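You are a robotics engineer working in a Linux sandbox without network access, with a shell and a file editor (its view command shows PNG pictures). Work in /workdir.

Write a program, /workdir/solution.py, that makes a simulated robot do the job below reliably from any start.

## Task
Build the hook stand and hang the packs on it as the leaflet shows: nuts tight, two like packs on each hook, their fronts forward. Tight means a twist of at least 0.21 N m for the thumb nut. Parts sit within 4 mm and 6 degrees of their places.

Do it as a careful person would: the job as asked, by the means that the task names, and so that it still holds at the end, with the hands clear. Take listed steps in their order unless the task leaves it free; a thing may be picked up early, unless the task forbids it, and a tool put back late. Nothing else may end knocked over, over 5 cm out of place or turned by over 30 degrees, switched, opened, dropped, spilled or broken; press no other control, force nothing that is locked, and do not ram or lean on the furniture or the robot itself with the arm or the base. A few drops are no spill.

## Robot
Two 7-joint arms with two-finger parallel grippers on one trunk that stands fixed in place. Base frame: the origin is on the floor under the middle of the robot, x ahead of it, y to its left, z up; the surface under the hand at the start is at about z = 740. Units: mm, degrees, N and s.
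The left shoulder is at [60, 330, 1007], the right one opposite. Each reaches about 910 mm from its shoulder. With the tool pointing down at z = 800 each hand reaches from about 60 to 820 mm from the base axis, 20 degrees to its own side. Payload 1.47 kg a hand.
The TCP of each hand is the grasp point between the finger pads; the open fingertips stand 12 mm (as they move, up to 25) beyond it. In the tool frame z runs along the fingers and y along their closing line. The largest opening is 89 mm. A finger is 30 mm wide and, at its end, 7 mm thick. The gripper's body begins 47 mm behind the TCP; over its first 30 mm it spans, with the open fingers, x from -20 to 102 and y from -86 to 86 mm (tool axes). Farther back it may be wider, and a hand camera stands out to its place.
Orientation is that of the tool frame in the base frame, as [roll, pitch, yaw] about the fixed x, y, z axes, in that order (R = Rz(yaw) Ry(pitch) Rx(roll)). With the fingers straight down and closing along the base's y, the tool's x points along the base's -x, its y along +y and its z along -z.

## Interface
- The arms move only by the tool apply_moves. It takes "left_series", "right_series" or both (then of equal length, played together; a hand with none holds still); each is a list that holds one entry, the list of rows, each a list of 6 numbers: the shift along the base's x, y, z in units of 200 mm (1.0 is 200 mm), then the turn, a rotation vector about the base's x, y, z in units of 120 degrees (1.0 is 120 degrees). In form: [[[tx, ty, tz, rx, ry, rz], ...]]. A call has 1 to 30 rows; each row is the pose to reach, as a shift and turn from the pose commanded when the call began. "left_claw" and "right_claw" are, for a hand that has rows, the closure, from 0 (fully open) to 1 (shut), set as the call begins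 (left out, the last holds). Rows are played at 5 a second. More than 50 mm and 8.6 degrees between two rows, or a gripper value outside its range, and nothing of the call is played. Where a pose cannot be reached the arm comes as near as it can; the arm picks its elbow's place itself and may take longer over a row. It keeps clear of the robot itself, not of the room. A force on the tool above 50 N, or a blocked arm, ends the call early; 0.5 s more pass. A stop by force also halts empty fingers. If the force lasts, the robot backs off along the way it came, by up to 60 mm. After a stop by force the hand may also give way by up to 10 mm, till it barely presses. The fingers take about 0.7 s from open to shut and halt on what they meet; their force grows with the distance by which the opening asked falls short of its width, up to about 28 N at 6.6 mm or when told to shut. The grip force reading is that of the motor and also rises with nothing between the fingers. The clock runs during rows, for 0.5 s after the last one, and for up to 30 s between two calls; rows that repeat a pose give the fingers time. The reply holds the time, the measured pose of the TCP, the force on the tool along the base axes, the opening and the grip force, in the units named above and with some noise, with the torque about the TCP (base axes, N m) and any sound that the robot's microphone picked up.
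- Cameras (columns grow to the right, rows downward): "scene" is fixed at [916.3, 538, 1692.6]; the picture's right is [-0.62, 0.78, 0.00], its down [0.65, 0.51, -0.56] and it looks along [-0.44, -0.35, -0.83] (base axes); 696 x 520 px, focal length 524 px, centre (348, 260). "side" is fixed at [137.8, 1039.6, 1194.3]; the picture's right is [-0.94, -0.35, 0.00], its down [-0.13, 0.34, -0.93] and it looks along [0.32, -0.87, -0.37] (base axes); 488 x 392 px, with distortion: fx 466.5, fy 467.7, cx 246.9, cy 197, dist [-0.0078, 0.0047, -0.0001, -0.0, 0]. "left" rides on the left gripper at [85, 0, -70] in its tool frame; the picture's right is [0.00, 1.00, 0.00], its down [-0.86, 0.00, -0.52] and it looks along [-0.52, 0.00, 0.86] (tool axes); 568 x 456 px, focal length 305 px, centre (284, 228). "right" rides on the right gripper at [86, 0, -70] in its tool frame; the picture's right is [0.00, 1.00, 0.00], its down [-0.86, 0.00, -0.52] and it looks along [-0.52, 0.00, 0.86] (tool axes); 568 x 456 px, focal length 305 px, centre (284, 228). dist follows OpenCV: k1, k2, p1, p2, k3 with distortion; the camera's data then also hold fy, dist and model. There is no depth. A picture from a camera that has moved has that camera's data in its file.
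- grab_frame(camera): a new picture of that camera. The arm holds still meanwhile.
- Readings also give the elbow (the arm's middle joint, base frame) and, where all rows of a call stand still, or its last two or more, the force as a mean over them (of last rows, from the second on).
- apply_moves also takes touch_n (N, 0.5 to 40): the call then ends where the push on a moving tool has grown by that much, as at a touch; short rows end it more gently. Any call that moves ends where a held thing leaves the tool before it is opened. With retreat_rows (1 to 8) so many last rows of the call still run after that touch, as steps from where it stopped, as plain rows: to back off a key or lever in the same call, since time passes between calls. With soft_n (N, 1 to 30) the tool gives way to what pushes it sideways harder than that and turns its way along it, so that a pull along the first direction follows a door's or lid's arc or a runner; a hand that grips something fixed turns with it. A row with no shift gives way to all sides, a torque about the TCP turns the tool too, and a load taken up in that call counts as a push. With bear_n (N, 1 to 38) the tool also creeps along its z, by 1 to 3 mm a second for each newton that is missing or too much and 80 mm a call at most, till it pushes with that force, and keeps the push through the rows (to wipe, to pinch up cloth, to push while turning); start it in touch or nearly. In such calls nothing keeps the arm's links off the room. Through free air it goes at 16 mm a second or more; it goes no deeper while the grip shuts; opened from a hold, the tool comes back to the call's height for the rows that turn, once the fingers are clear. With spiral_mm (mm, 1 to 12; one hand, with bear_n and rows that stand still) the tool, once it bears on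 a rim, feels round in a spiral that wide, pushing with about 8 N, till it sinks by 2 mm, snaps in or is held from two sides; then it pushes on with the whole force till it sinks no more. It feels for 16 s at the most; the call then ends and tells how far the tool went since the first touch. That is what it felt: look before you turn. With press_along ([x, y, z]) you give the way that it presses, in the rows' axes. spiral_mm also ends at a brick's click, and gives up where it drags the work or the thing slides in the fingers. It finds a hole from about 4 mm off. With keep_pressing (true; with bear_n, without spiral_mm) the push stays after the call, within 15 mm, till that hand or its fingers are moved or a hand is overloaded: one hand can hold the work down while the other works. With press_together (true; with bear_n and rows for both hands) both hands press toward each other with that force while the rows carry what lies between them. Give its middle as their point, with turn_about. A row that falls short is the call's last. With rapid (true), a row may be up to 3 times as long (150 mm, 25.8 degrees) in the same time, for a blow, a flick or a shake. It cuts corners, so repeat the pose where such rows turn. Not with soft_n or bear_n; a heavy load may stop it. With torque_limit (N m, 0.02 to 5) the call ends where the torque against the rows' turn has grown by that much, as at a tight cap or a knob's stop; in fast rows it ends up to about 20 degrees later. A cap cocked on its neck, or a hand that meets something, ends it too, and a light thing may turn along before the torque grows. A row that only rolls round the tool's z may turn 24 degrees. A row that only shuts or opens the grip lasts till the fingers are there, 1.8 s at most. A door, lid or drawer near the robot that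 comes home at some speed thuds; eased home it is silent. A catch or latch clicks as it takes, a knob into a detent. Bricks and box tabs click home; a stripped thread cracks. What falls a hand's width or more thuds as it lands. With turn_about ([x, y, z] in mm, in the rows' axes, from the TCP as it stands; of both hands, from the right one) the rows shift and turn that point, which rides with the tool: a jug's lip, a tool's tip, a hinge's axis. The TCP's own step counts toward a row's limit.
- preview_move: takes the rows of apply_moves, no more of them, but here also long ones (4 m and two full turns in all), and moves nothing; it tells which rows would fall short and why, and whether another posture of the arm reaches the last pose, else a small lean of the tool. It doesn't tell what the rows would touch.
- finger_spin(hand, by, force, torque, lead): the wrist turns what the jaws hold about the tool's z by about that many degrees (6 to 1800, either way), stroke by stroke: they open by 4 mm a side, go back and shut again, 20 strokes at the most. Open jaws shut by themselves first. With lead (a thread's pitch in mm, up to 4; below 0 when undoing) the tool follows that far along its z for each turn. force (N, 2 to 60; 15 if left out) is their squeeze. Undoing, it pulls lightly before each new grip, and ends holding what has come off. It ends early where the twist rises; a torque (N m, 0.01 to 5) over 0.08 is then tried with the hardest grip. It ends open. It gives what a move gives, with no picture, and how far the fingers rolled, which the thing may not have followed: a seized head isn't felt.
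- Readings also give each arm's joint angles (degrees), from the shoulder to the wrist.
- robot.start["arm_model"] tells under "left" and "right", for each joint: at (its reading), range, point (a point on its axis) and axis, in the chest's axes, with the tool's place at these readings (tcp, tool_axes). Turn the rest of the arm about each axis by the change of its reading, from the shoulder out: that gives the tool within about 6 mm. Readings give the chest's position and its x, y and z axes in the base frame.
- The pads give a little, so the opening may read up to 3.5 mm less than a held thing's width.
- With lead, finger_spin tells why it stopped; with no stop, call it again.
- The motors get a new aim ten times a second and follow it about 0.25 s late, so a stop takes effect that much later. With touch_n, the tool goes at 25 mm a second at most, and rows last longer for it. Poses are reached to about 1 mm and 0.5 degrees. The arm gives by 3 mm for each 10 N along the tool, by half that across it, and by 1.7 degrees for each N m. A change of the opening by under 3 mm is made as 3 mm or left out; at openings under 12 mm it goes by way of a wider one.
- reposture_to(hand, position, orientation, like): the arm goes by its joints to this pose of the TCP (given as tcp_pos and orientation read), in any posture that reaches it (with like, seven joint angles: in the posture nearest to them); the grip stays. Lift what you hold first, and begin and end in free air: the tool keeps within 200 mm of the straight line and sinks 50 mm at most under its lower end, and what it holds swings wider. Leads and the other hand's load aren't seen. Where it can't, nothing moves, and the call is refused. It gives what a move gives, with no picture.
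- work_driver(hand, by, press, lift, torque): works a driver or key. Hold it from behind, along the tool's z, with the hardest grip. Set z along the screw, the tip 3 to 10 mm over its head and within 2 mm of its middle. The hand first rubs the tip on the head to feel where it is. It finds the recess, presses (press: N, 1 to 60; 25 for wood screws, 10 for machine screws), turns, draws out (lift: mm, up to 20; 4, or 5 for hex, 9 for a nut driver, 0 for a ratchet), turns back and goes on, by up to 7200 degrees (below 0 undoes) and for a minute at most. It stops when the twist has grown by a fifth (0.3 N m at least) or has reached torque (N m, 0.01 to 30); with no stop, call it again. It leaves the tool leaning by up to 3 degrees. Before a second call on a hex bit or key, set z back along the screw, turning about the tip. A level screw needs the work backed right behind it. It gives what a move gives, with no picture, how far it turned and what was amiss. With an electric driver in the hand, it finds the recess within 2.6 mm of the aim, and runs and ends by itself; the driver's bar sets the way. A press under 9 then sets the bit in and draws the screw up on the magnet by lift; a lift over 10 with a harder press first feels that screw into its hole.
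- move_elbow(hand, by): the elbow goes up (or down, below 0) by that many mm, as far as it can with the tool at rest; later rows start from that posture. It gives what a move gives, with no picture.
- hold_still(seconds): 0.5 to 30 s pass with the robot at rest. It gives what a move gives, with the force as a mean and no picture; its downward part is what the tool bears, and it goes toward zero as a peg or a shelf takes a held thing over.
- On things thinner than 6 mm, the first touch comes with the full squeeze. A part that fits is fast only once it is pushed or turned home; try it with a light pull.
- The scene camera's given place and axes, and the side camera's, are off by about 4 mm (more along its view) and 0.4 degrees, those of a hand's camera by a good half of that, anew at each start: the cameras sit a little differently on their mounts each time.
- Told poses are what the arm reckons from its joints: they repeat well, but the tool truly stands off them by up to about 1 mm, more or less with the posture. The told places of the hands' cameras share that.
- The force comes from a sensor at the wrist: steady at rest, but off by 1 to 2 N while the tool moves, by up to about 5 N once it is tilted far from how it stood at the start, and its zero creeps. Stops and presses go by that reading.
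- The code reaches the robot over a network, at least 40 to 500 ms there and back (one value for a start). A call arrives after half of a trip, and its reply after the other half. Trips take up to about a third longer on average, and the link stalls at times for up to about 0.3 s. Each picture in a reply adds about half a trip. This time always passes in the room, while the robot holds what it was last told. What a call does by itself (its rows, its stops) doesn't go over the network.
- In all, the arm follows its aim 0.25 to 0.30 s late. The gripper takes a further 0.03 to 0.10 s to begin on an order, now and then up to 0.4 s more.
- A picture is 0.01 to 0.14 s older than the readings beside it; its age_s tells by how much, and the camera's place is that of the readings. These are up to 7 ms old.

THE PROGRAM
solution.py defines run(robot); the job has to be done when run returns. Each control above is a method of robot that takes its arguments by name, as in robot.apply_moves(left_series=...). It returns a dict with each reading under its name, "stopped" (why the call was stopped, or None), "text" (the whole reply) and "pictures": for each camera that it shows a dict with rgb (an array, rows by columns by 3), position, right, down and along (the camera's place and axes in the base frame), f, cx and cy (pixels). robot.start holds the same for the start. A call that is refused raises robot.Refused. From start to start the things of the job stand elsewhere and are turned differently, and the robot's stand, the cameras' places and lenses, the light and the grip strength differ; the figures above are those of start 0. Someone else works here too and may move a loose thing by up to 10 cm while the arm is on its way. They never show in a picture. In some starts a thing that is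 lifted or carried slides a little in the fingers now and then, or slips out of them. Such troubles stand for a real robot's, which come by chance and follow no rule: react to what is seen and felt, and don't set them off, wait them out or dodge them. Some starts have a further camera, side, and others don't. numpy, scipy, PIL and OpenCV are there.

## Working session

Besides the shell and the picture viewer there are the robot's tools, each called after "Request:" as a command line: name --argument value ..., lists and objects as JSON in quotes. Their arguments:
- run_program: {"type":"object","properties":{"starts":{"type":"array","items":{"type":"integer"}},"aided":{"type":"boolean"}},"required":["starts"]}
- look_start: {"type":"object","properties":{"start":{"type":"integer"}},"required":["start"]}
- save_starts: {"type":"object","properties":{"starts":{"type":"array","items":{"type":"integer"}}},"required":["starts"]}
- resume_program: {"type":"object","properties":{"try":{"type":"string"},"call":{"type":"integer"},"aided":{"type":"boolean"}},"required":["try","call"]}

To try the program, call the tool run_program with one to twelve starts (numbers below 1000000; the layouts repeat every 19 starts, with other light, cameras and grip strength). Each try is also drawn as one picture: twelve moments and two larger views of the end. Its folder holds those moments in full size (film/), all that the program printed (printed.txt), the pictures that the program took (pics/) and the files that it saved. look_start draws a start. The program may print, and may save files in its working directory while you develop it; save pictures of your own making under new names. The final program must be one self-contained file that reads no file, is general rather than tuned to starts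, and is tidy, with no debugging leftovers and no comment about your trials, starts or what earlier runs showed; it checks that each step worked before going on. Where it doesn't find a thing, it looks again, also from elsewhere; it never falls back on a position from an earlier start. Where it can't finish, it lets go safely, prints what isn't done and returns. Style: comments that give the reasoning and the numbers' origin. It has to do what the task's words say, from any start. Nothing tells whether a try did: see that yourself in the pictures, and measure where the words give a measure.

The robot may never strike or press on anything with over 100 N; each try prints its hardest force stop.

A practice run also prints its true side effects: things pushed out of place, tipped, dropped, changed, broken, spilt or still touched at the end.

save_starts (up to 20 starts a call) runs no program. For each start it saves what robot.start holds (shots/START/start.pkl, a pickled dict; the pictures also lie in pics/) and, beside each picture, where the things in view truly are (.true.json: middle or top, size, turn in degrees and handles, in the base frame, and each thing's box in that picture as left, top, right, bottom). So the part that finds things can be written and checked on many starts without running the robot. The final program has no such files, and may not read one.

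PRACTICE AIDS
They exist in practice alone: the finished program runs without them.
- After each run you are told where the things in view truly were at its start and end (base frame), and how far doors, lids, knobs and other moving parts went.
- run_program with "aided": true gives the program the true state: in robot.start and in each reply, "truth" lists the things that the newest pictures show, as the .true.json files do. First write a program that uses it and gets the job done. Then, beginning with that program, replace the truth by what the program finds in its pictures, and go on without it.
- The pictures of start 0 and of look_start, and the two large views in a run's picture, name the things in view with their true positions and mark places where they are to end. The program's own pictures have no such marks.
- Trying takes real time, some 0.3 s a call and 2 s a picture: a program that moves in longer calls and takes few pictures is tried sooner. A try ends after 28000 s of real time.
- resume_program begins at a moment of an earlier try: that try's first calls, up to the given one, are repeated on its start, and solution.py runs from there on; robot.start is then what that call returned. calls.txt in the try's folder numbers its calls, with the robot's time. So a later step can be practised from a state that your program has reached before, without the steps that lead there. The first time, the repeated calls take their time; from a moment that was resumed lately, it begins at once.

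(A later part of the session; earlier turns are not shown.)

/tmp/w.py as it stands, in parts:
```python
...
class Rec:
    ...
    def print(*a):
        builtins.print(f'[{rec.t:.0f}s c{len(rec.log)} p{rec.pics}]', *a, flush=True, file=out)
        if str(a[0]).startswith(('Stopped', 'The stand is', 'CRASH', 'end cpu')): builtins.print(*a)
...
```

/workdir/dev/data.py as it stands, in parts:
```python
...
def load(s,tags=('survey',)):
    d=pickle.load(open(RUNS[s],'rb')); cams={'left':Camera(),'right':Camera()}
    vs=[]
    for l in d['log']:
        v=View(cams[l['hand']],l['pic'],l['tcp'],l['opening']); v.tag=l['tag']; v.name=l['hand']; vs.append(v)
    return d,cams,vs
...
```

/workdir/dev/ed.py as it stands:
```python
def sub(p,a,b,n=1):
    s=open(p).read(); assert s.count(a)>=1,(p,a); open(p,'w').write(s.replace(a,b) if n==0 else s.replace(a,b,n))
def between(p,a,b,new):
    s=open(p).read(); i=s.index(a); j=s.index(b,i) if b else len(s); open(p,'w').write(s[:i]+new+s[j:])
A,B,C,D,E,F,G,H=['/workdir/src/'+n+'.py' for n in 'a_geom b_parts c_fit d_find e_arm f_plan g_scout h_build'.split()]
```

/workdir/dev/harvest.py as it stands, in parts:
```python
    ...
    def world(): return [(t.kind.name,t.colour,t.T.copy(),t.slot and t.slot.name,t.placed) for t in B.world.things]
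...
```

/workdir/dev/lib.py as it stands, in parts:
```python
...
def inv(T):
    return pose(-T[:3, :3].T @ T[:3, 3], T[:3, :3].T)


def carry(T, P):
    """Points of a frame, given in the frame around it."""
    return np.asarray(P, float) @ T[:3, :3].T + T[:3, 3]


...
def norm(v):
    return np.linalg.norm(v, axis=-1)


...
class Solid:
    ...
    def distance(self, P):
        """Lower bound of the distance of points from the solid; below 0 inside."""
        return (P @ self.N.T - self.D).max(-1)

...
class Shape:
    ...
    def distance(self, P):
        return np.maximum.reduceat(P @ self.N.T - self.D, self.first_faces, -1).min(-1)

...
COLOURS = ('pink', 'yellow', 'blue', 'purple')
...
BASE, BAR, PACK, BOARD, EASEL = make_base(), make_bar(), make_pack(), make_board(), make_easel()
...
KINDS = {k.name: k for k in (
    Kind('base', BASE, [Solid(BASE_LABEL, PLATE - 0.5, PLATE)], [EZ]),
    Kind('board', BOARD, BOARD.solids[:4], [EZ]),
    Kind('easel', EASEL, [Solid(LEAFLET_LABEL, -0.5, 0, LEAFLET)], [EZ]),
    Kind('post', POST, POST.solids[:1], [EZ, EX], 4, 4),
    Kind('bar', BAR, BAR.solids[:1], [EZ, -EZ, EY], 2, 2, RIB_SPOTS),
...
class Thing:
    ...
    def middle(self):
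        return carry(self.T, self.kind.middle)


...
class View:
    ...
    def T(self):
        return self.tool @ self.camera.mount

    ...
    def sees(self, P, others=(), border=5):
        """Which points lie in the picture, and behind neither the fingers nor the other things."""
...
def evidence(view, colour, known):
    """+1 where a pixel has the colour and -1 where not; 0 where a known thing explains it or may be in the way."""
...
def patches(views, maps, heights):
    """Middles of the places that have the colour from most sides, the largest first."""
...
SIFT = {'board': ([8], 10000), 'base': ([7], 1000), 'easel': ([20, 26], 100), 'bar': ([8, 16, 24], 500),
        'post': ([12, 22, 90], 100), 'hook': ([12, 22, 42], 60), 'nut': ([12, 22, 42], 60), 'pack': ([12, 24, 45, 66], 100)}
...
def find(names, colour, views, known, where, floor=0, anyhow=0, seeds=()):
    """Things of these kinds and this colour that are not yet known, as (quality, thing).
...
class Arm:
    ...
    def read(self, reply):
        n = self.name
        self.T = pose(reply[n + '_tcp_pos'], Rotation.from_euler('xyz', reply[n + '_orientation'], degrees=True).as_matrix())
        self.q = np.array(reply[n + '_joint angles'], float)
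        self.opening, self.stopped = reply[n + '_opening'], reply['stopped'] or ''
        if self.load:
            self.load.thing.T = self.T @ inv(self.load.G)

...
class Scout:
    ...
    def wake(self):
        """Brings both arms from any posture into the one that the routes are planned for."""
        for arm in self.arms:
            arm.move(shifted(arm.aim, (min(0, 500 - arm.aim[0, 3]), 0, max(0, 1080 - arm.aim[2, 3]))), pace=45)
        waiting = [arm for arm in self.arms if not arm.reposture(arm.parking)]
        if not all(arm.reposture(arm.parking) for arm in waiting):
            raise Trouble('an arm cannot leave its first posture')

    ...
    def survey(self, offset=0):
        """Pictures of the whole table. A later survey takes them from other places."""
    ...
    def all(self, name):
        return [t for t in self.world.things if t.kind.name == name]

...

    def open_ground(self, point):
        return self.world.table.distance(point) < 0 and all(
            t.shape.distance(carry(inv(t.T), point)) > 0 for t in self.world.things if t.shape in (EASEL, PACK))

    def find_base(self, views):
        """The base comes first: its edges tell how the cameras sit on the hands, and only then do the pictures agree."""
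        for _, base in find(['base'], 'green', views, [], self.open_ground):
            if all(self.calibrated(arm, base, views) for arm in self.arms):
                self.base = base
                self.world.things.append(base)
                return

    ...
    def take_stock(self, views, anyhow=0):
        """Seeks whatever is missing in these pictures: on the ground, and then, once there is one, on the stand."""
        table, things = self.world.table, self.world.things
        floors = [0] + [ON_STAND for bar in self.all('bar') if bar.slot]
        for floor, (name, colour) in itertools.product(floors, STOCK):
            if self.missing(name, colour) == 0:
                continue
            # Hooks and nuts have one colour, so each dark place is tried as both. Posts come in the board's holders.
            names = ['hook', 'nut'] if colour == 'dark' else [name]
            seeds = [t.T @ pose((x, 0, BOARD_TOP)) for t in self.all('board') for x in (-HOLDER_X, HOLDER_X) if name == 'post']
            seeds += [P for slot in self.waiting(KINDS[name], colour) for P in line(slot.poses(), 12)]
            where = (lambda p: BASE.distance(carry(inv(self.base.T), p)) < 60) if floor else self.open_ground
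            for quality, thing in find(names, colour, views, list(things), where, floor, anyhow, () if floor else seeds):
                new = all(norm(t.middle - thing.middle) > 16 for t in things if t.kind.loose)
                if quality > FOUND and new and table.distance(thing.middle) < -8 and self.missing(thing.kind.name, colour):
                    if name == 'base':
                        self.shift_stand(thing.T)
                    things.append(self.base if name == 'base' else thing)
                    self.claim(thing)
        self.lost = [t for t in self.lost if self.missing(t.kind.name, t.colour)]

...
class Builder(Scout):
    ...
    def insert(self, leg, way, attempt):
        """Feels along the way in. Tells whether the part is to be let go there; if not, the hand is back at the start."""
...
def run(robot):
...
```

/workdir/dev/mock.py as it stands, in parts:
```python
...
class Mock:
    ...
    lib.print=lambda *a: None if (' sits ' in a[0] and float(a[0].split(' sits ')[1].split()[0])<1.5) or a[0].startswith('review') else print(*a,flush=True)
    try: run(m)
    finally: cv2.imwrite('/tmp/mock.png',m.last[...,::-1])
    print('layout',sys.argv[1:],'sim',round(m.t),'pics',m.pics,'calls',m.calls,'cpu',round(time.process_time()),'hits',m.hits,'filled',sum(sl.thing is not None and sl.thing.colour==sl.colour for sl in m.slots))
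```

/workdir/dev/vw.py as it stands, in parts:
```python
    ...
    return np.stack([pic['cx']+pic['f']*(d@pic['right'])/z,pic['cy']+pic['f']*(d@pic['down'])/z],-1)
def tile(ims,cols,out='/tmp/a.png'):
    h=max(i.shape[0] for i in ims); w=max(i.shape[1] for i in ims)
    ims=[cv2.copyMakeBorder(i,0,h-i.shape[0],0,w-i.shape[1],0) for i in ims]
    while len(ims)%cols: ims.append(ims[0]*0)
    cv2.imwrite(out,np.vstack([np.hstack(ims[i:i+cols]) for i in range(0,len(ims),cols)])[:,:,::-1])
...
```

```bash
cd /workdir; cat src/c_fit.py src/d_find.py
```

```text
# ---------------------------------------------------------------- pictures, and fitting shapes to their edges

class Camera:
    """What has been learnt about one hand's camera: its place on the hand and its colour cast."""

    def __init__(self):
        self.mount, self.tuned, self.table = MOUNT.copy(), False, None


class View:
    """One picture of a hand camera."""

    def __init__(self, camera, picture, tcp, opening):
        self.camera, self.rgb, self.opening = camera, picture['rgb'], opening
        self.f = picture['f']
        self.c = np.array([picture['cx'], picture['cy']]) - 0.5
        self.size = np.array(self.rgb.shape[1::-1])
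        if 'dist' in picture:
            K = np.array([[self.f, 0, self.c[0]], [0, picture['fy'], self.c[1]], [0, 0, 1]])
            square = np.array([[self.f, 0, self.c[0]], [0, self.f, self.c[1]], [0, 0, 1]])
            self.rgb = cv2.undistort(self.rgb, K, np.asarray(picture['dist'], float), None, square)
        # The place is taken from the TCP, so that what is seen and where the hand goes share one error.
        axes = Rotation.from_matrix(np.c_[picture['right'], picture['down'], picture['along']]).as_matrix()
        self.tool = pose(tcp, axes @ MOUNT[:3, :3].T)
        self.hand = hand_shape(opening)[1]
        # The root evens out the grain between dark and bright places.
        self.image = cv2.GaussianBlur(16 * np.sqrt(self.rgb.astype(np.float32) + 4), (0, 0), 0.6)
        self.maps = {}

    @property
    def T(self):
        return self.tool @ self.camera.mount

    @property
    def origin(self):
        return self.T[:3, 3]

    def project(self, P):
        q = carry(inv(self.T), P)
        return self.c + self.f * q[..., :2] / np.maximum(q[..., 2:], 1.0)

    def rays(self, uv):
        uv = np.asarray(uv, float)
        return np.concatenate([(uv - self.c) / self.f, np.ones_like(uv[..., :1])], -1) @ self.T[:3, :3].T

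    def on_level(self, uv, z):
        d = self.rays(uv)
        return self.origin + d * (z - self.origin[2]) / np.minimum(d[..., 2:], -1e-3)

    def sees(self, P, others=(), border=5):
        """Which points lie in the picture, and behind neither the fingers nor the other things."""
        uv = self.project(P)
        ok = ((uv > border) & (uv < self.size - border)).all(1)
        i = np.flatnonzero(ok)
        for shape, T, grow in [(self.hand, self.tool, 1.5)] + [(s, T, 1.0) for s, T in others]:
            hidden = shape.entry(T, self.origin, P[i] - self.origin, grow) < 1
            ok[i[hidden]] = False
            i = i[~hidden]
        return ok

    def edge_points(self, shape, T, others=()):
        """Indices of the shape's edge points that this picture shows."""
        d = unit(carry(inv(T), self.origin) - shape.P)
        a, b = (d * shape.F).sum(1), (d * shape.G).sum(1)
        i = np.flatnonzero(np.where(shape.smooth, a * b < 0, np.maximum(a, b) > 0.05))
        P = carry(T, shape.P[i])
        ok = self.sees(P, others)
        return i[ok][shape.entry(T, self.origin, P[ok] - self.origin, -0.15) >= 1]

    def find_edges(self, P, tangents, reach):
        """For each point: the normal, the offset (px) of the nearest strong edge along it, and a weight."""
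        uv = self.project(P)
        t = unit(self.project(P + 0.1 * tangents) - uv)
        n = np.c_[-t[:, 1], t[:, 0]]
        s = np.arange(-reach - 1.5, reach + 1.6, 0.5)
        across = uv[:, None] + s[:, None] * n[:, None]
        profile = sum(sample(self.image, across + k * t[:, None]) for k in (-1.2, 0, 1.2)) / 3
        slope, s = norm(profile[:, 2:] - profile[:, :-2]), s[1:-1]
        inner = slope[:, 1:-1]
        peaks = inner * (inner >= slope[:, :-2]) * (inner > slope[:, 2:]) * np.exp(-(s[1:-1] / reach) ** 2)
        j, k = peaks.argmax(1) + 1, np.arange(len(P))
        a, b, c = slope[k, j - 1], slope[k, j], slope[k, j + 1]
        # The grain makes slopes of about 3; a plain edge has more than 13.
        weight = np.clip((b - 3) / 10, 0, 1) * (peaks.max(1) > 0)
        offset = s[j] + 0.25 * (a - c) / np.minimum(a - 2 * b + c, -1e-6)
        return n, np.where(weight > 0, offset, 0), weight

    def edge_terms(self, shape, T, others, reach):
        """Visible edge points, how their offsets change as they move (px/mm), the offsets and the weights."""
        i = self.edge_points(shape, T, others)
        if len(i) < 4:
            return np.zeros((0, 3)), np.zeros((0, 3)), np.zeros(0), np.zeros(0)
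        P = carry(T, shape.P[i])
        n, offset, weight = self.find_edges(P, shape.T[i] @ T[:3, :3].T, reach)
        q = carry(inv(self.T), P)
        rate = np.c_[n, -(n * q[:, :2]).sum(1) / q[:, 2]] * self.f / q[:, 2:]
        return P, rate @ self.T[:3, :3].T, offset, weight


def sample(image, uv):
    uv = np.asarray(uv, np.float32)
    return cv2.remap(image, uv[..., 0], uv[..., 1], cv2.INTER_LINEAR, borderMode=cv2.BORDER_REPLICATE)


def jacobian(P, rate, frame):
    """Change of the edge offsets with shifts (mm) and turns (degrees) along the axes of a frame."""
    R = frame[:3, :3]
    return np.c_[rate @ R, np.radians(np.cross(P - frame[:3, 3], rate) @ R)]


def robust_step(J, offset, weight, scale, stiffness, gone):
    """Least squares that discounts stray edges, with a spring back to where the fit began."""
    x = np.zeros(J.shape[1])
    for k in (3.0, 2.0, 1.0, 1.0, 1.0):
        w = weight / (1 + ((offset - J @ x) / (k * scale)) ** 2)
        x = np.linalg.solve(J.T @ (J * w[:, None]) + np.diag(stiffness), J.T @ (w * offset) - stiffness * gone)
    return x


def moved(T, frame, x):
    R = frame[:3, :3]
    return shifted(turned(T, from_rotvec(R @ x[3:]), frame[:3, 3]), R @ x[:3])


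# How far a fit is expected to shift (mm) and turn (degrees) along each axis.
ON_TABLE = (10, 10, 0.01, 0.01, 0.01, 15)
ANY_WAY = (10, 10, 5, 10, 10, 15)
IN_FINGERS = (0.3, 0.4, 2, 0.4, 4, 0.6)
COARSE, FINE = (10, 7, 5, 3, 2, 2), (4, 3, 2, 1.5)


def fit(shape, T, views, freedom=ON_TABLE, others=(), reaches=FINE, axes=np.eye(3)):
    """Moves a shape till its edges lie on those in the pictures. Gives the pose and the share of edges found."""
    # Neighbouring edge points do not err independently, hence the firm spring.
    stiffness = 10 / np.asarray(freedom, float) ** 2
    gone, share = np.zeros(6), 0.0
    for reach in reaches:
        P, rate, offset, weight = map(np.concatenate, zip(*[v.edge_terms(shape, T, others, reach) for v in views]))
        if len(P) < 10:
            return T, 0.0
        frame = pose(carry(T, shape.middle), axes)
        J = jacobian(P, rate, frame)
        x = robust_step(J, offset, weight, reach / 4, stiffness, gone)
        T, gone = moved(T, frame, x), gone + x
        # Edges are found to 0.8 px, and the shapes are true to 0.4 mm.
        share = np.mean(np.minimum(2 * weight, 1) * (np.abs(offset - J @ x) < np.maximum(0.8, 0.4 * norm(rate))))
    return T, share


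def calibrate(camera, views, T, others=()):
    """Finds the camera's true place on the hand, and the base's pose, from views of the base from all round."""
    stiffness = 1 / np.array([20, 20, 0.02, 0.01, 0.01, 10, 4, 4, 8, 0.5, 0.5, 0.5]) ** 2
    gone = np.zeros(12)
    for reach in (14, 10, 8, 6, 4, 3, 2, 2, 1.5):
        frame = pose(T[:3, 3])
        terms = [v.edge_terms(BASE, T, others, reach) for v in views]
        J = np.vstack([np.c_[jacobian(P, rate, frame), -jacobian(P, rate, v.T)] for v, (P, rate, _, _) in zip(views, terms)])
        offset, weight = (np.concatenate([t[k] for t in terms]) for k in (2, 3))
        x = robust_step(J, offset, weight, reach / 4, stiffness * (30 if reach > 6 else 3), gone)
        T, gone = moved(T, frame, x[:6]), gone + x
        camera.mount = camera.mount @ pose(x[6:9], from_rotvec(x[9:]))
    return T, np.mean(np.minimum(2 * weight, 1) * (np.abs(offset - J @ x) < 0.8))


# ---------------------------------------------------------------- finding things by their colour and outline
# Colours are logarithms of red and blue over green, less those of the table, which takes out the light and the cast.

HUES = {'pink': (37, 17), 'purple': (71, 17), 'blue': (120, 25), 'yellow': (-81, 16), 'green': (-118, 21)}
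GRID = 3.0
GRID_X, GRID_Y = np.arange(150, 1100, GRID), np.arange(-800, 800, GRID)


def ramp(x, low, high):
    return np.clip((x - low) / (high - low), 0, 1)


def log_colours(view):
    return np.log(cv2.GaussianBlur(view.rgb.astype(np.float32), (0, 0), 0.9) + 3)


def table_colour(views):
    """The table's is the commonest colour in the pictures."""
    c = np.vstack([log_colours(v)[::6, ::6][~covered(v)[::6, ::6]] for v in views])
    tint = c[:, ::2] - c[:, 1:2]
    counts, r, b = np.histogram2d(*tint.T, bins=80, range=((-0.4, 0.4), (-0.6, 0.2)))
    i, j = np.unravel_index(ndimage.gaussian_filter(counts, 1.5).argmax(), counts.shape)
    return np.median(c[norm(tint - (r[i], b[j])) < 0.04], 0)


def covered(view, bodies=None):
    """The pixels that these bodies take up (by default the fingers)."""
    if bodies is None:
        if 'fingers' not in view.maps:
            view.maps['fingers'] = covered(view, [(view.hand, view.tool)])
        return view.maps['fingers']
    uv = np.stack(np.meshgrid(*[np.arange(1.5, n, 4) for n in view.size]), -1)
    rays, hit = view.rays(uv.reshape(-1, 2)), np.zeros(uv.shape[:2], np.uint8)
    for shape, T in bodies:
        hit |= np.isfinite(shape.entry(T, view.origin, rays, 3.0)).reshape(hit.shape)
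    return cv2.resize(hit, tuple(view.size), interpolation=cv2.INTER_NEAREST) > 0


def colour_map(view, colour):
    """For each pixel, from 0 to 1, how well it has the colour."""
    if colour not in view.maps:
        c = log_colours(view) - view.camera.table
        red, blue, bright = c[..., 0] - c[..., 1], c[..., 2] - c[..., 1], c.mean(-1)
        depth, hue = np.hypot(red, blue), np.degrees(np.arctan2(blue, red))
        if colour in HUES:
            m = ramp(depth, 0.24, 0.4) * ramp(HUES[colour][1] - np.abs(hue - HUES[colour][0]), -2, 2)
        elif colour == 'wood':
            m = ramp(red, 0.06, 0.11) * ramp(blue, 0.1, 0.04) * ramp(blue / np.maximum(red, 0.01), -3.2, -2.4)
        elif colour == 'table':
            m = ramp(depth, 0.1, 0.06) * ramp(bright, -0.9, -0.7)
        elif colour == 'grey':
            m = ramp(blue, 0.05, 0.11) * ramp(depth, 0.32, 0.26) * ramp(bright, -0.55, -0.35)
        else:
            # Dark parts are darker than their surroundings and, unlike shadows, bluer.
            around = cv2.resize(bright, None, fx=0.125, fy=0.125, interpolation=cv2.INTER_AREA)
            around = cv2.morphologyEx(np.clip(around, -0.6, 0.1), cv2.MORPH_CLOSE, np.ones((15, 15)))
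            darkness = cv2.resize(around, tuple(view.size)) - bright + 1.5 * np.minimum(blue, 0.25)
            m = ramp(darkness, 0.6, 0.9) * ramp(depth, 0.5, 0.38)
        if colour not in ('table', 'dark'):
            # Labels and print are holes in the colour.
            m = np.maximum(m, ndimage.binary_fill_holes(m > 0.5) & (m <= 0.5))
        view.maps[colour] = m.astype(np.float16)
    return view.maps[colour].astype(np.float32)


def silhouette(view, solids):
    """The pixels that these (solid, pose) pairs take up, with 2 mm to spare."""
    mask = np.zeros(view.size[::-1], np.uint8)
    for solid, T in solids:
        V = carry(T, solid.V + 2 * unit(solid.V - solid.V.mean(0)))
        if carry(inv(view.T), V)[:, 2].min() > 20:
            cv2.fillConvexPoly(mask, cv2.convexHull(np.int32(view.project(V).round())), 1)
    return mask > 0


def evidence(view, colour, known):
    """+1 where a pixel has the colour and -1 where not; 0 where a known thing explains it or may be in the way."""
    e = 2 * colour_map(view, colour) - 1
    e[covered(view) | covered(view, [(t.shape, t.T) for t in known if t.shape is EASEL or (t.shape is BASE and colour == 'grey')])] = 0
    e[silhouette(view, [(s, t.T) for t in known if t.colour == colour for s in t.kind.marked])] = 0
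    # Any thing has dark places, so there the dark colour tells nothing either way.
    e[silhouette(view, [(s, t.T) for t in known if t.kind.loose for s in t.shape.solids]) & ((e < 0) | (colour == 'dark'))] = 0
    return e


def votes(views, maps, z):
    """For a grid of points at one height: the mean evidence of the pictures that see them."""
    total, seen = np.zeros((2, len(GRID_X), len(GRID_Y)), np.float32)
    for view, e in zip(views, maps):
        K = np.array([[view.f, 0, view.c[0]], [0, view.f, view.c[1]], [0, 0, 1]])
        H = K @ inv(view.T)[:3] @ np.array([[0, GRID, GRID_X[0]], [GRID, 0, GRID_Y[0]], [0, 0, z], [0, 0, 1]])
        ahead = H[2, 0] * np.arange(len(GRID_Y)) + H[2, 1] * np.arange(len(GRID_X))[:, None] + H[2, 2] > 30
        e = cv2.warpPerspective(e, H, total.shape[::-1], flags=cv2.INTER_LINEAR | cv2.WARP_INVERSE_MAP) * ahead
        total, seen = total + e, seen + (e != 0)
    return np.where(seen >= min(2, len(views)), total / np.maximum(seen, 1), -1)


def table_outline(views):
    """The table's top, as the smallest rectangle round the large patches of its colour."""
    top = votes(views, [evidence(v, 'table', []) for v in views], TABLE) > 0
    labels, _ = ndimage.label(cv2.morphologyEx(np.uint8(top), cv2.MORPH_OPEN, np.ones((15, 15))))
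    i, j = np.nonzero((labels > 0) & (np.bincount(labels.ravel())[labels] * GRID ** 2 > 150 ** 2))
    corners = cv2.boxPoints(cv2.minAreaRect(np.float32(np.c_[GRID_X[i], GRID_Y[j]])))
    return Solid(cv2.convexHull(corners)[:, 0], -1e4, 1e4)


def patches(views, maps, heights):
    """Middles of the places that have the colour from most sides, the largest first."""
    level = np.max([votes(views, maps, TABLE + z) for z in heights], 0)
    # Widening the patches bridges the bar's ribs.
    labels, _ = ndimage.label(ndimage.binary_dilation(level > 0.25))
    found = []
    for k, window in enumerate(ndimage.find_objects(labels), 1):
        weight = np.maximum(level[window], 0) ** 2 * (labels[window] == k)
        corner = np.array([GRID_X[window[0].start], GRID_Y[window[1].start]])
        found.append((weight.sum() * GRID ** 2, corner + GRID * np.array(ndimage.center_of_mass(weight))))
    return sorted(found, key=lambda f: -f[0])


def best_views(views, point, radius, bodies, count):
    """Indices of a few pictures that show the place well and from different sides."""
    P = point + 0.6 * radius * np.array([(0, 0, 0), (1, 0, 0), (-1, 0, 0), (0, 1, 0), (0, -1, 0)]) + 5 * EZ
    worth = np.array([v.sees(P, bodies).mean() ** 2 / norm(v.origin - point) for v in views])
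    ways, chosen = unit([v.origin - point for v in views]), []
    while len(chosen) < count and worth.max() > 1e-4:
        chosen.append(worth.argmax())
        worth = worth * (0.4 + 0.6 * ramp(norm(ways - ways[chosen[-1]]), 0, 0.7))
        worth[chosen] = 0
    return chosen


class Cutout:
    """The evidence round one point, at a size that suits a kind of thing."""

    def __init__(self, view, e, kind, point, reach):
        self.view, self.kind = view, kind
        self.mm = max(1.3, kind.radius / 45)
        self.zoom = norm(point - view.origin) / view.f / self.mm
        self.centre = view.project(point)
        self.half, self.room = int(1.4 * kind.radius / self.mm), int(1.8 * reach / self.mm)
        size = 2 * (self.half + self.room) + 1
        self.e = cv2.warpAffine(e, np.c_[self.zoom * np.eye(2), size // 2 - self.zoom * self.centre], (size, size))
        self.rate = (view.project(point + np.eye(3)) - self.centre) * self.zoom

    def outline(self, T, half):
        image = np.zeros((2 * half + 1,) * 2, np.float32)
        layers = [(solid.V, 1) for solid in self.kind.marked]
        if self.kind.shape is PACK and carry(inv(T), self.view.origin)[1] > 11:
            layers.append((PACK_BACK, 0))
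        for V, shade in layers:
            uv = (self.view.project(carry(T, V)) - self.centre) * self.zoom + half
            cv2.fillConvexPoly(image, cv2.convexHull(np.int32(uv * 16)), shade, cv2.LINE_8, 4)
        return image

    def gains(self, T, shifts):
        """The evidence (in square mm) inside the thing's outline, for each of these shifts from T."""
        sums = cv2.matchTemplate(self.e, self.outline(T, self.half), cv2.TM_CCORR)
        return sample(sums, (shifts @ self.rate + self.room)[None])[0] * self.mm ** 2

    def overlap(self, T):
        """What the thing's outline and the colour next to it have in common, and what they cover together."""
        inside = self.outline(T, self.half + self.room)
        near = cv2.dilate(inside, np.ones((9, 9)))
        has, told = np.maximum(self.e, 0), np.abs(self.e)
        return np.array([(inside * has).sum(), (inside * told + (near - inside) * has).sum()])


def wire_seen(T, views, others=()):
    """The share of a hook's wire that shows as a line in the pictures."""
    P = carry(T, np.linspace(WIRE[0] + (0, -6, 0), WIRE[1], 20))
    seen = [0.0] * 6
    for view in views:
        Q = P[view.sees(P, list(others) + [(SADDLE, T)])]
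        if len(Q):
            across = unit(np.cross(Q - view.origin, T[:3, 1]))
            c = sample(view.image, view.project(Q[:, None] + np.linspace(-5.5, 5.5, 12)[:, None] * across[:, None]))
            # A line stands out from both its sides; the edge of another thing does from one only.
            seen += list(ramp(np.minimum(*[norm(c[:, 3:-3] - c[:, [k]]) for k in (0, -1)]).max(1), 8, 22))
    return np.mean(seen)


def marks_seen(kind, T, colour, views, others=()):
    """From -1 to 1, how well the spots that tell a thing's sides apart agree with the pictures."""
    total, count = 0.0, 0.1
    for (points, normal, sign), view in itertools.product(kind.spots, views):
        P = carry(T, points)
        facing = unit(view.origin - P.mean(0)) @ T[:3, :3] @ normal
        P = P[view.sees(P, others)]
        if facing > 0.15 and len(P):
            total += sign * facing * (2 * sample(colour_map(view, colour), view.project(P)[None]) - 1).sum()
            count += facing * len(P)
    return total / count


def likely(kind, T, colour, views, others):
    """From 0 to 1: do the details fit this pose, and is there room for the thing?"""
    V = carry(T, kind.shape.V)
    depth = max([TABLE - V[:, 2].min()] + [-shape.distance(carry(inv(S), V)).min() for shape, S in others if shape is not EASEL])
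    detail = wire_seen(T, views, others) if kind.shape is HOOK else marks_seen(kind, T, colour, views, others) if kind.spots else 1
    return (0.6 + 0.4 * detail) * (1 - 0.5 * ramp(depth, 3, 8))


def orientations(kind, anyhow):
    step = np.clip(600 / kind.radius, 4, 15) if kind.loose else 3.0
    for R in kind.rests:
        span = 360 / len(kind.alike) if abs(R[2, 2]) > 0.9 else 360
        yield from (turn(EZ, a) @ R for a in np.arange(0, span, step))
    if anyhow:
        yield from Rotation.random(anyhow, random_state=1).as_matrix()


def level_under(point, known):
    """The height of the table, the board or the base plate at a place."""
    for thing in known:
        if thing.shape in (BOARD, BASE):
            plate = thing.shape.solids[0]
            if plate.distance(np.r_[carry(inv(thing.T), point)[:2], plate.V[:, 2].mean()]) < 0:
                return TABLE + plate.V[:, 2].max()
    return TABLE


def settle(kind, T, views, known, reaches=FINE):
    """Fits a loose thing. It is taken to lie flat on what is under it unless the pictures clearly say otherwise."""
    others = [(t.shape, t.T) for t in known]
    if not kind.loose:
        return fit(kind.shape, T, views, ON_TABLE, others, reaches)
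    T, share = fit(kind.shape, T, views, ANY_WAY, others, reaches)
    up = max((R @ S[:3, :3] for R in kind.rests for S in kind.twins), key=lambda R: R[2] @ T[2, :3])[2]
    R = from_rotvec(unit(np.cross(T[:3, :3] @ up, EZ)) * angle(T[:3, :3] @ up, EZ)) @ T[:3, :3]
    middle = carry(T, kind.middle)
    flat = kind.resting(R, middle[:2], level_under(middle, known))
    if kind.differ(T, flat)[0] < 4 and kind.differ(T, flat)[1] < 8:
        flat, flat_share = fit(kind.shape, flat, views, ON_TABLE, others, FINE[1:])
        if flat_share > share - 0.05:
            return flat, flat_share
    return T, share


def floor_of(kind, T):
    """How far over the table a thing is to be sought again; 0 for one on the ground."""
    height = lowest(kind.shape, T) - TABLE
    return height if height > 29 else 0


def match(kind, colour, xy, views, maps, known, floor=0, anyhow=0, seeds=()):
    """The pose near xy that best explains the pictures, and how well it does (0 to 1)."""
    others = [(t.shape, t.T) for t in known]
    level = TABLE + floor if floor else level_under(np.r_[xy, 0], known)
    point = np.r_[xy, level + min(kind.middle[2], 30)]
    chosen = best_views(views, point, kind.radius, others, 5)
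    if not chosen:
        return None, 0.0
    reach = np.clip(0.7 * kind.radius, 20, 60)
    views, cutouts = [views[i] for i in chosen], [Cutout(views[i], maps[i], kind, point, reach + 15) for i in chosen]
    across = np.linspace(-reach, reach, 21)
    lifts = np.arange(-24 if floor else TABLE - level, 29, 4.0) if kind.loose else [0.0]
    shifts = np.array(list(itertools.product(across, across, lifts)))
    ranked = []
    for R in orientations(kind, anyhow):
        T = kind.resting(R, xy, level)
        centred = point - carry(T, kind.middle)
        # A picture in which something unknown hides the thing must not outvote the others.
        gains = sum(np.maximum(g, 0.2 * g) for g in (c.gains(shifted(T, centred), shifts - centred) for c in cutouts))
        ranked.append((gains.max(), shifted(T, shifts[gains.argmax()])))
    ranked.sort(key=lambda r: -r[0])
    tried = []
    for gain, T in ranked:
        if len(tried) >= 8 + anyhow // 40 or gain < max((0.7 if len(tried) > 1 else 0.3) * ranked[0][0], 1.0):
            break
        if all(kind.differ(T, S)[1] >= 25 for S in tried):
            tried.append(T)
    best = None, 0.0
    for T in list(seeds) + tried:
        T, share = settle(kind, T, views, known, COARSE[1:])
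        turns = [T @ S for S in kind.twins[:len(kind.twins) // len(kind.alike)]]
        detail, T = max(((likely(kind, S, colour, views, others), S) for S in turns), key=lambda d: d[0])
        common, both = sum(c.overlap(T) for c in cutouts)
        # The sides of a grey post take on the colours round it, so it is mostly known by its edges.
        quality = share * max(common / max(both, 1), 0.55 * (colour == 'grey')) * detail
        if quality > best[1]:
            best = T, quality
    return best


# The heights over the table at which to sift for each kind, and the least area (square mm) that counts.
SIFT = {'board': ([8], 10000), 'base': ([7], 1000), 'easel': ([20, 26], 100), 'bar': ([8, 16, 24], 500),
        'post': ([12, 22, 90], 100), 'hook': ([12, 22, 42], 60), 'nut': ([12, 22, 42], 60), 'pack': ([12, 24, 45, 66], 100)}
ON_STAND = 135.0                 # height of the bar and the wires over the table


def find(names, colour, views, known, where, floor=0, anyhow=0, seeds=()):
    """Things of these kinds and this colour that are not yet known, as (quality, thing).

    They are sought at the seeds and at points that pass where(); anyhow is the number of odd leans to try.
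    """
    heights, least = SIFT[names[0]]
    maps = [evidence(v, colour, known) for v in views]
    places = [(xy, floor, anyhow, []) for area, xy in patches(views, maps, np.add(heights, floor))
              if area > least and where(np.r_[xy, TABLE + 10])]
    found = []
    for xy, *how in [(T[:2, 3], floor_of(KINDS[names[0]], T), 0, [T]) for T in seeds] + places[:12]:
        tries = [(KINDS[name], *match(KINDS[name], colour, xy, views, maps, known, *how)) for name in names]
        kind, T, quality = max(tries, key=lambda t: t[2])
        if T is not None:
            found.append((quality, Thing(kind, colour, T)))
    return sorted(found, key=lambda f: -f[0])
```

```bash
cd /workdir; ls dev/world*.pkl | tr '\n' ' '; (timeout 560 python3 dev/mock.py 4 0.12 1 > /tmp/m4.txt 2>&1 &  timeout 560 python3 dev/mock.py 17 0.12 2 > /tmp/m17.txt 2>&1; wait); tail -50 /tmp/m4.txt; tail -50 /tmp/m17.txt
```

```text
dev/world0.pkl dev/world1.pkl dev/world12.pkl dev/world13.pkl dev/world14.pkl dev/world16.pkl dev/world17.pkl dev/world18.pkl dev/world2.pkl dev/world3.pkl dev/world4.pkl dev/world6.pkl dev/world8.pkl dev/world9.pkl [728s cpu 117] left hook -> hook 2 cost 6.8 tilts 8 8
   ## slip hook [651. 332. 764.] up [ 0.  0. -1.]
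Setback: the hook slipped out of the fingers.
The hook is not where it was.
[780s cpu 130] left hook -> spot cost 2.3 tilts 0 0
[813s cpu 134] left hook -> hook 2 cost 4.6 tilts 7 8
[844s cpu 140] left hook -> spot cost 31.8 tilts 52 53
   ## out of reach left [ 386.   20. 1120.] [  41.   26.    6.   60.  176.  -90. -164.]
   ## out of reach left [ 386.   20. 1120.] [  41.   26.    6.   60.  176.  -90. -164.]
[893s cpu 145] left hook -> hook 3 cost 8.0 tilts 15 15
[930s cpu 152] left hook -> spot cost 33.0 tilts 30 60
   ## released from a height hook [3.1 0.1]
[965s cpu 159] left hook -> spot cost 23.6 tilts 60 30
[1022s cpu 164] right hook -> hook 4 cost 2.5 tilts 0 0
[1070s cpu 171] right pink pack -> back pink pack cost 3.8 tilts 0 0
[1130s cpu 178] right yellow pack -> back yellow pack cost 2.8 tilts 0 0
[1178s cpu 184] right blue pack -> back blue pack cost 2.8 tilts 0 0
[1233s cpu 188] right purple pack -> back purple pack cost 3.3 tilts 0 0
   ## slip purple pack [ 579. -136.  773.] up [-1.  0.  0.]
Setback: the purple pack slipped out of the fingers.
The purple pack is not where it was.
[1272s cpu 215] right purple pack -> spot cost 20.0 tilts 60 30
[1311s cpu 220] right purple pack -> back purple pack cost 6.7 tilts 0 0
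   ## slip purple pack [ 497. -122.  751.] up [ 0. -1.  0.]
Setback: the purple pack slipped out of the fingers.
The purple pack is not where it was.
[1343s cpu 236] right purple pack -> spot cost 1.1 tilts 0 0
   ## moved purple pack
The purple pack is not where it was.
Setback: the purple pack has to be sought.
[1472s cpu 283] right purple pack -> back purple pack cost 14.5 tilts 0 0
[1531s cpu 286] right pink pack -> front pink pack cost 1.0 tilts 0 0
[1573s cpu 290] right yellow pack -> front yellow pack cost 3.8 tilts 0 0
[1618s cpu 293] right blue pack -> front blue pack cost 2.2 tilts 0 0
Setback: there was no part for the front purple pack.
Setback: there was no part for the front purple pack.
Setback: there was no part for the front purple pack.
Setback: there was no part for the front purple pack.
Setback: there was no part for the front purple pack.
Setback: there was no part for the front purple pack.
Setback: there was no part for the front purple pack.
Setback: there was no part for the front purple pack.
Setback: there was no part for the front purple pack.
Setback: there was no part for the front purple pack.
Setback: there was no part for the front purple pack.
Setback: there was no part for the front purple pack.
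Setback: there was no part for the front purple pack.
Stopped: the front purple pack cannot be put in place.
Not done: front purple pack.
layout ['4', '0.12', '1'] sim 2534 pics 451 calls 725 cpu 457 hits 0 filled 16
   ## moved hook
[201s cpu 59] left post -> left post cost 0.2 tilts 0 0
[239s cpu 62] left post -> right post cost 1.2 tilts 0 0
[278s cpu 65] left bar -> crossbar cost 1.9 tilts 0 0
   ## moved hook
The hook is not where it was.
[326s cpu 70] left nut -> left nut cost 0.8 tilts 0 0
[514s cpu 74] left nut -> spot cost 1.9 tilts 0 0
[562s cpu 78] right nut -> right nut cost 1.6 tilts 0 0
[749s cpu 88] right hook -> hook 1 cost 3.2 tilts 0 0
[804s cpu 96] left hook -> hook 2 cost 3.0 tilts 0 0
[850s cpu 103] left hook -> hook 3 cost 4.1 tilts 7 8
   ## slip hook [374. 277. 758.] up [1. 0. 0.]
Setback: the hook slipped out of the fingers.
The hook is not where it was.
[879s cpu 115] left hook -> spot cost 3.2 tilts 0 0
[908s cpu 117] left hook -> hook 3 cost 3.7 tilts 0 0
[944s cpu 122] left hook -> spot cost 21.6 tilts 30 60
[992s cpu 125] left hook -> hook 4 cost 2.5 tilts 0 0
[1040s cpu 132] left pink pack -> back pink pack cost 4.3 tilts 0 0
   ## slip pink pack [ 424. -212.  751.] up [ 0. -1.  0.]
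Setback: the pink pack slipped out of the fingers.
The pink pack is not where it was.
[1085s cpu 150] right pink pack -> back pink pack cost 3.5 tilts 0 0
[1135s cpu 156] right yellow pack -> back yellow pack cost 2.8 tilts 0 0
   ## slip yellow pack [ 327. -255.  766.] up [-1.  0.  0.]
Setback: the yellow pack slipped out of the fingers.
The yellow pack is not where it was.
[1166s cpu 173] right yellow pack -> back yellow pack cost 7.2 tilts 15 15
[1210s cpu 178] right blue pack -> back blue pack cost 2.6 tilts 0 0
[1258s cpu 183] right purple pack -> back purple pack cost 3.5 tilts 0 0
[1292s cpu 184] right pink pack -> front pink pack cost 16.0 tilts 30 60
[1329s cpu 189] right yellow pack -> spot cost 6.4 tilts 0 0
[1356s cpu 200] right yellow pack -> spot cost 20.0 tilts 37 52
[1388s cpu 203] right yellow pack -> front yellow pack cost 2.2 tilts 0 0
   ## slip yellow pack [ 473. -238.  751.] up [0. 1. 0.]
Setback: the yellow pack slipped out of the fingers.
The yellow pack is not where it was.
[1413s cpu 224] right yellow pack -> spot cost 23.9 tilts 30 60
[1447s cpu 228] right yellow pack -> front yellow pack cost 7.5 tilts 0 0
   ## slip yellow pack [ 566. -256.  789.] up [0. 0. 1.]
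Setback: the yellow pack slipped out of the fingers.
The yellow pack is not where it was.
[1475s cpu 249] right yellow pack -> front yellow pack cost 9.5 tilts 22 23
[1514s cpu 252] right blue pack -> front blue pack cost 7.2 tilts 15 15
[1559s cpu 256] right purple pack -> front purple pack cost 4.9 tilts 7 8
The stand is built and all packs hang on it.
layout ['17', '0.12', '2'] sim 1606 pics 229 calls 456 cpu 260 hits 0 filled 17
```

```bash
cd /workdir; cat > /tmp/mk.py <<'EOF'
import sys,re
s=open('/workdir/dev/mock.py').read()
s=s.replace("    try: run(m)\n","""    lib.PATIENCE=int(os.environ.get('PAT',4)); B=[]; init=Builder.__init__
    def keep(self,robot): init(self,robot); B.append(self)
    Builder.__init__=keep
    try: run(m)
""")
s=s.replace("    print('layout',sys.argv[1:]","""    for t in m.W.things:
        k=min((k for k in B[0].world.things if k.kind is t.kind and k.colour==t.colour),key=lambda k:norm(k.middle-t.middle),default=None)
        if k is None or norm(k.middle-t.middle)>4: print('   ## unknown',t,t.middle.round(),t.T[2,:3].round(1),'in base',carry(inv(m.base.T),t.middle).round(),None if k is None else k.middle.round())
    pickle.dump(dict(true=[(t.kind.name,t.colour,t.T) for t in m.W.things],known=[(t.kind.name,t.colour,t.T,t.slot and t.slot.name) for t in B[0].world.things]),open('/tmp/mock_end_%s.pkl'%'_'.join(sys.argv[1:]),'wb'))
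    print('layout',sys.argv[1:]""")
open('/workdir/dev/mock.py','w').write(s)
EOF
python3 /tmp/mk.py; (PAT=3 timeout 570 python3 dev/mock.py 4 0.12 1 > /tmp/m4.txt 2>&1 &  timeout 570 python3 dev/mock.py 2 0.12 3 > /tmp/m2.txt 2>&1; wait); tail -22 /tmp/m4.txt; tail -50 /tmp/m2.txt
```

```text
The purple pack is not where it was.
[1272s cpu 215] right purple pack -> spot cost 20.0 tilts 60 30
[1311s cpu 219] right purple pack -> back purple pack cost 6.7 tilts 0 0
   ## slip purple pack [ 497. -122.  751.] up [ 0. -1.  0.]
Setback: the purple pack slipped out of the fingers.
The purple pack is not where it was.
[1343s cpu 238] right purple pack -> spot cost 1.1 tilts 0 0
   ## moved purple pack
The purple pack is not where it was.
Setback: the purple pack has to be sought.
[1472s cpu 291] right purple pack -> back purple pack cost 14.5 tilts 0 0
[1531s cpu 294] right pink pack -> front pink pack cost 1.0 tilts 0 0
[1573s cpu 298] right yellow pack -> front yellow pack cost 3.8 tilts 0 0
[1618s cpu 302] right blue pack -> front blue pack cost 2.2 tilts 0 0
Setback: there was no part for the front purple pack.
Setback: there was no part for the front purple pack.
Setback: there was no part for the front purple pack.
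Setback: there was no part for the front purple pack.
Stopped: the front purple pack cannot be put in place.
Not done: front purple pack.
   ## unknown purple pack [373. -35. 751.] [-0. -1. -0.] in base [  -4. -242.   11.] [ 637. -138.  842.]
layout ['4', '0.12', '1'] sim 1928 pics 287 calls 535 cpu 366 hits 0 filled 16
[121s cpu 52] left post -> left post cost 0.1 tilts 0 0
   ## moved hook
The hook is not where it was.
[167s cpu 65] left post -> right post cost 7.3 tilts 22 23
[207s cpu 68] left bar -> crossbar cost 2.0 tilts 0 0
   ## moved nut
The nut is not where it was.
Setback: the nut has to be sought.
[265s cpu 77] left nut -> left nut cost 3.4 tilts 0 0
[451s cpu 81] left nut -> spot cost 3.5 tilts 0 0
[508s cpu 85] right nut -> right nut cost 1.3 tilts 0 0
   ## slip nut [ 425. -156.  749.] up [ 0.  0. -1.]
Setback: the nut slipped out of the fingers.
The nut is not where it was.
[534s cpu 93] right nut -> spot cost 31.0 tilts 60 30
   ## released from a height nut [3.1 8. ]
[573s cpu 96] right nut -> spot cost 28.0 tilts 37 53
[620s cpu 100] right nut -> right nut cost 2.1 tilts 0 0
[808s cpu 105] right hook -> hook 1 cost 2.5 tilts 0 0
[849s cpu 110] right hook -> hook 2 cost 5.9 tilts 0 0
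[899s cpu 114] left hook -> hook 3 cost 3.5 tilts 0 0
[939s cpu 118] left hook -> hook 4 cost 9.2 tilts 15 15
[990s cpu 124] right pink pack -> back pink pack cost 3.3 tilts 0 0
[1041s cpu 129] right yellow pack -> back yellow pack cost 4.1 tilts 0 0
[1096s cpu 135] right blue pack -> back blue pack cost 2.5 tilts 0 0
   ## slip blue pack [ 580. -436.  789.] up [0. 0. 1.]
Setback: the blue pack slipped out of the fingers.
The blue pack is not where it was.
[1122s cpu 144] right blue pack -> back blue pack cost 5.9 tilts 0 0
   ## slip blue pack [ 655. -453.  751.] up [ 0. -1.  0.]
Setback: the blue pack slipped out of the fingers.
The blue pack is not where it was.
[1151s cpu 155] right blue pack -> back blue pack cost 9.4 tilts 0 0
[1208s cpu 160] right purple pack -> back purple pack cost 3.2 tilts 0 0
[1251s cpu 163] right pink pack -> front pink pack cost 0.6 tilts 0 0
[1296s cpu 167] right yellow pack -> front yellow pack cost 4.1 tilts 0 0
[1332s cpu 170] right blue pack -> front blue pack cost 17.8 tilts 30 60
[1395s cpu 175] right purple pack -> front purple pack cost 2.2 tilts 0 0
The stand is built and all packs hang on it.
layout ['2', '0.12', '3'] sim 1450 pics 184 calls 387 cpu 179 hits 0 filled 17
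```

```bash
cd /workdir; cat > /tmp/d1.py <<'EOF'
import sys; sys.path.insert(0,'/workdir/dev')
from mock import *
d=pickle.load(open('/tmp/mock_end_4_0.12_1.pkl','rb'))
m=Mock(4)
for t,(n,c,T) in zip(m.W.things,d['true']): t.T=T
B=Builder(m); B.wake()
views=B.survey(0)
B.world.things=[Thing(KINDS[n],c,T) for n,c,T,s in d['known']]; B.base=B.all('base')[0]
for n,c,T,s in d['known']: print(n,c,carry(T,KINDS[n].middle).round(),s)
print(B.world.table.V[:4,:2].round())
maps=[evidence(v,'purple',B.world.things) for v in views]
print([(round(a),xy.round()) for a,xy in patches(views,maps,SIFT['pack'][0])][:5])
print([(round(q,2),t.middle.round(),t.T[2,:3].round(1)) for q,t in find(['pack'],'purple',views,list(B.world.things),B.open_ground,0,300)])
ims=[v.rgb for v in views if v.sees(np.array([[373,-35,763.]])).all()]
print(len(ims)); cv2.imwrite('/tmp/a.png',np.hstack(ims[:3])[...,::-1])
EOF
python3 /tmp/d1.py
```

```text
base green [565. -39. 747.] base
board wood [590. 276. 758.] None
bar green [660. -39. 885.] crossbar
easel green [ 847. -214.  763.] None
pack pink [597.  60. 843.] front pink pack
pack pink [636.  60. 842.] back pink pack
pack yellow [636.  -6. 842.] back yellow pack
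pack yellow [597.  -6. 843.] front yellow pack
pack blue [597. -72. 843.] front blue pack
pack blue [636. -72. 842.] back blue pack
hook dark [660.  -6. 891.] hook 2
hook dark [660. -72. 891.] hook 3
nut dark [660. 107. 903.] left nut
hook dark [660.  60. 891.] hook 1
nut dark [ 660. -185.  903.] right nut
post grey [660. 107. 810.] left post
post grey [ 660. -185.  811.] right post
pack purple [ 637. -138.  842.] back purple pack
hook dark [ 660. -138.  891.] hook 4
[[ 384.  562.]
 [ 384. -635.]
 [1074. -635.]
 [1074.  562.]]
[(5136, array([378., -37.]))]
[]
10
```

```bash
cd /workdir; cat > /tmp/e1.py <<'EOF'
import sys; sys.path.insert(0,'dev')
from ed import *
sub(G,'''    def open_ground(self, point):
        return self.world.table.distance(point) < 0 and all(
            t.shape.distance(carry(inv(t.T), point)) > 0 for t in self.world.things if t.shape in (EASEL, PACK))
''','''    def on_table(self, point, colour):
        """A pack may lie with its light end over the edge. The edge itself looks like a dark or grey thing."""
        return self.world.table.distance(point) < (25 if colour in COLOURS else -6)

    def in_the_open(self, point):
        return all(t.shape.distance(carry(inv(t.T), point)) > 0 for t in self.world.things if t.shape in (EASEL, PACK))

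    def by_the_stand(self, point):
        return BASE.distance(carry(inv(self.base.T), point)) < 60
''')
sub(G,"find(['base'], 'green', views, [], self.open_ground)","find(['base'], 'green', views, [], lambda p: self.on_table(p, 'green'))")
sub(G,'''        table, things = self.world.table, self.world.things
        floors''','''        things = self.world.things
        floors''')
sub(G,'''            where = (lambda p: BASE.distance(carry(inv(self.base.T), p)) < 60) if floor else self.open_ground
''','''            where = self.by_the_stand if floor else lambda p: self.on_table(p, colour) and self.in_the_open(p)
''')
sub(G,"and new and table.distance(thing.middle) < -8 and","and new and self.on_table(thing.middle, colour) and")
EOF
python3 /tmp/e1.py; bash dev/build.sh dev/wrap.py; sed -i 's/B.open_ground/(lambda p: B.on_table(p,"purple"))/' /tmp/d1.py; python3 /tmp/d1.py | tail -3; grep -n open_ground dev/*.py src/*.py | grep -v lib.py; cat dev/harvest.py; cat dev/lg.sh; cat dev/endtruth.py
```

```text
[(5136, array([378., -37.]))]
[(np.float64(0.87), array([373., -35., 751.]), array([ 0., -1.,  0.]))]
10
"""replays tries with their own code and keeps the cases of each perception step, for offline tests -> dev/cases/NAME.pkl"""
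import sys; sys.path.insert(0,'/workdir/dev')
from replay import *
os.makedirs('/workdir/dev/cases',exist_ok=True)
def harvest(name):
    m=module(name); m.print=lambda *a:None; m.PATIENCE=5; R=Replay(name); B=m.Builder(R); cases=[]
    look=m.Arm.look
    def keep(self): v=look(self); v.index=R.p-1; return v
    m.Arm.look=keep
    def world(): return [(t.kind.name,t.colour,t.T.copy(),t.slot and t.slot.name,t.placed) for t in B.world.things]
    def note(what,**k): cases.append(dict(what=what,call=R.i,world=world(),mounts={a.name:a.camera.mount.copy() for a in B.arms},**k)); return cases[-1]
    def idx(t): return B.world.things.index(t) if t in B.world.things else None
    cg,ju,lo,ch,re,ts,tr=B.check_grip,B.judge,B.locate,B.choose,B.remeasure,B.take_stock,B.transfer
    def check_grip(arm,view):
        c=note('grip',view=view.index,G=arm.load.G.copy(),thing=idx(arm.load.thing),arm=arm.name); ok=cg(arm,view); c['G1']=arm.load.G.copy(); return ok
    def judge(slot,views,**k):
        t=slot.thing; c=note('judge',views=[v.index for v in views],thing=idx(t),slot=slot.name); ju(slot,views,**k); c['T']=t.T.copy(); c['want']=slot.poses()[-1]
    def locate(t,views): c=note('locate',views=[v.index for v in views],thing=idx(t)); lo(t,views); c['T']=t.T.copy()
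    def remeasure(t,views): c=note('remeasure',views=[v.index for v in views],thing=idx(t)); c['ok']=re(t,views); c['T']=t.T.copy(); return c['ok']
    def take_stock(views,*a): note('stock',views=[v.index for v in views]); ts(views,*a)
    fails=[]
    def choose(slot):
        c=note('choose',slot=slot.name)
        if fails.count(slot.name)>=2: raise Halt
        try: return ch(slot)
        except m.Trouble: c['failed']=True; fails.append(slot.name); raise
    def transfer(leg): note('leg',thing=idx(leg.thing),G=leg.grip.G,width=leg.grip.width,before=leg.before,after=leg.after,goal=leg.goal.poses(),arm=leg.arm.name); tr(leg)
    B.check_grip,B.judge,B.locate,B.choose,B.remeasure,B.take_stock,B.transfer=check_grip,judge,locate,choose,remeasure,take_stock,transfer
    try: B.prepare(); B.build()
    except (Halt,m.Trouble): pass
    pickle.dump(dict(cases=cases,tables={a.name:a.camera.table for a in B.arms},table=B.world.table.V[:4,:2]),open(f'/workdir/dev/cases/{name}.pkl','wb')); print(name,len(cases),R.i,len(R.log),flush=True)
class Cases:
    def __init__(s,name,L):
        s.name,s.L=name,L; d=pickle.load(open(f'/workdir/dev/cases/{name}.pkl','rb')); s.cases,s.tables,s.table=d['cases'],d['tables'],d['table']
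        s.R=R=Replay(name); s.meta=[]; last=R.start
        for i,(n,a,r) in enumerate(R.log):
            if isinstance(r,str): continue
            if 'left_tcp_pos' in r: last=r
            for c,pic in r['pictures'].items(): s.meta.append((c,pic,last,r.get('truth'),i+1))
    def of(s,what): return [c for c in s.cases if c['what']==what]
    def builder(s,c):
        L=s.L
        class S: start=s.R.start
        B=L.Builder(S); B.world.table=L.Solid(s.table,-1e4,1e4)
        for a in B.arms: a.camera.mount,a.camera.table=c['mounts'][a.name],s.tables[a.name]; a.aim=a.T=a.parking; a.q=a.joints.solve(a.T)
        B.world.things=[L.Thing(L.KINDS[n],col,T) for n,col,T,*_ in c['world']]; B.active=B.arms[0]
        if B.all('base'):
            B.base=B.all('base')[0]; B.slots=L.leaflet_steps(B.base)
            for t,(*_,sl,pl) in zip(B.world.things,c['world']):
                for x in B.slots:
                    if x.name==sl: x.thing,t.slot,t.placed=t,x,pl
        return B
    def view(s,B,i):
        c,pic,last,truth,call=s.meta[i]; arm=B.arms[c=='right']
        v=s.L.View(arm.camera,dict(pic,rgb=cv2.imread(s.R.files[i])[...,::-1].copy()),np.array(last[c+'_tcp_pos']),last[c+'_opening']); v.truth,v.index,v.call=truth,i,call; return v
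NAMES={'base':'base','post':'post','bar':'crossbar','hook':'saddle','pack':'pack'}
def truth_of(truth,kind,p):
    ts=[t for t in truth or [] if NAMES.get(kind,'none') in t['name']]
    return min(ts,key=lambda t:np.linalg.norm(np.array(t['centre'])-p),default=None)
if __name__=='__main__':
    for n in sys.argv[1:]: harvest(n)
#!/bin/bash
# compact log of a try
grep -v "stop: apply_moves stopped in row .* changed by as much\|twist at the wrist\|review.* 0\.[5-9]. [01]\.. " /workdir/runs/$1/log.txt | sed 's/ cpu [0-9]*$//; s/ degrees off its place.//; s/ \+/ /g; s/\. / /g; s/Setback: /! /; s/Not done.*//' | cut -c1-170
"""errors of the parts at the end of aided tries, in the base's frame"""
import sys,pickle; sys.path.insert(0,'/workdir/dev')
from lib import *
np.set_printoptions(suppress=True,linewidth=200)
for name in sys.argv[1:]:
    d=pickle.load(open(f'/workdir/runs/{name}/rec.pkl','rb')); last={}
    trs=[r['truth'] for n,k,r in d['log'] if not isinstance(r,str) and r.get('truth')]
    tr=max(trs[-12:][::-1],key=len)
    g=lambda k:[t for t in tr if k in t['name']]
    b=g('base')[0]; B=flat_pose(*b['centre'][:2],740,b['yaw']); out=[]
    for t in g('pack'):
        p=carry(inv(B),t['centre'])-(0,45,0); row=int(p[1]<-43); i=np.argmin(abs(np.array(HOOK_X)-p[0]))
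        if p[2]>80: out.append((row,i,f"({p[0]-HOOK_X[i]:.0f},{p[1]-ROWS[row]:.0f}|{wrap(t['yaw']-b['yaw']):.0f},{t['tilt']})"))
    print(name,' '.join(o[2] for o in sorted(out)),'hooks',[t['tilt'] for t in g('saddle')])
```

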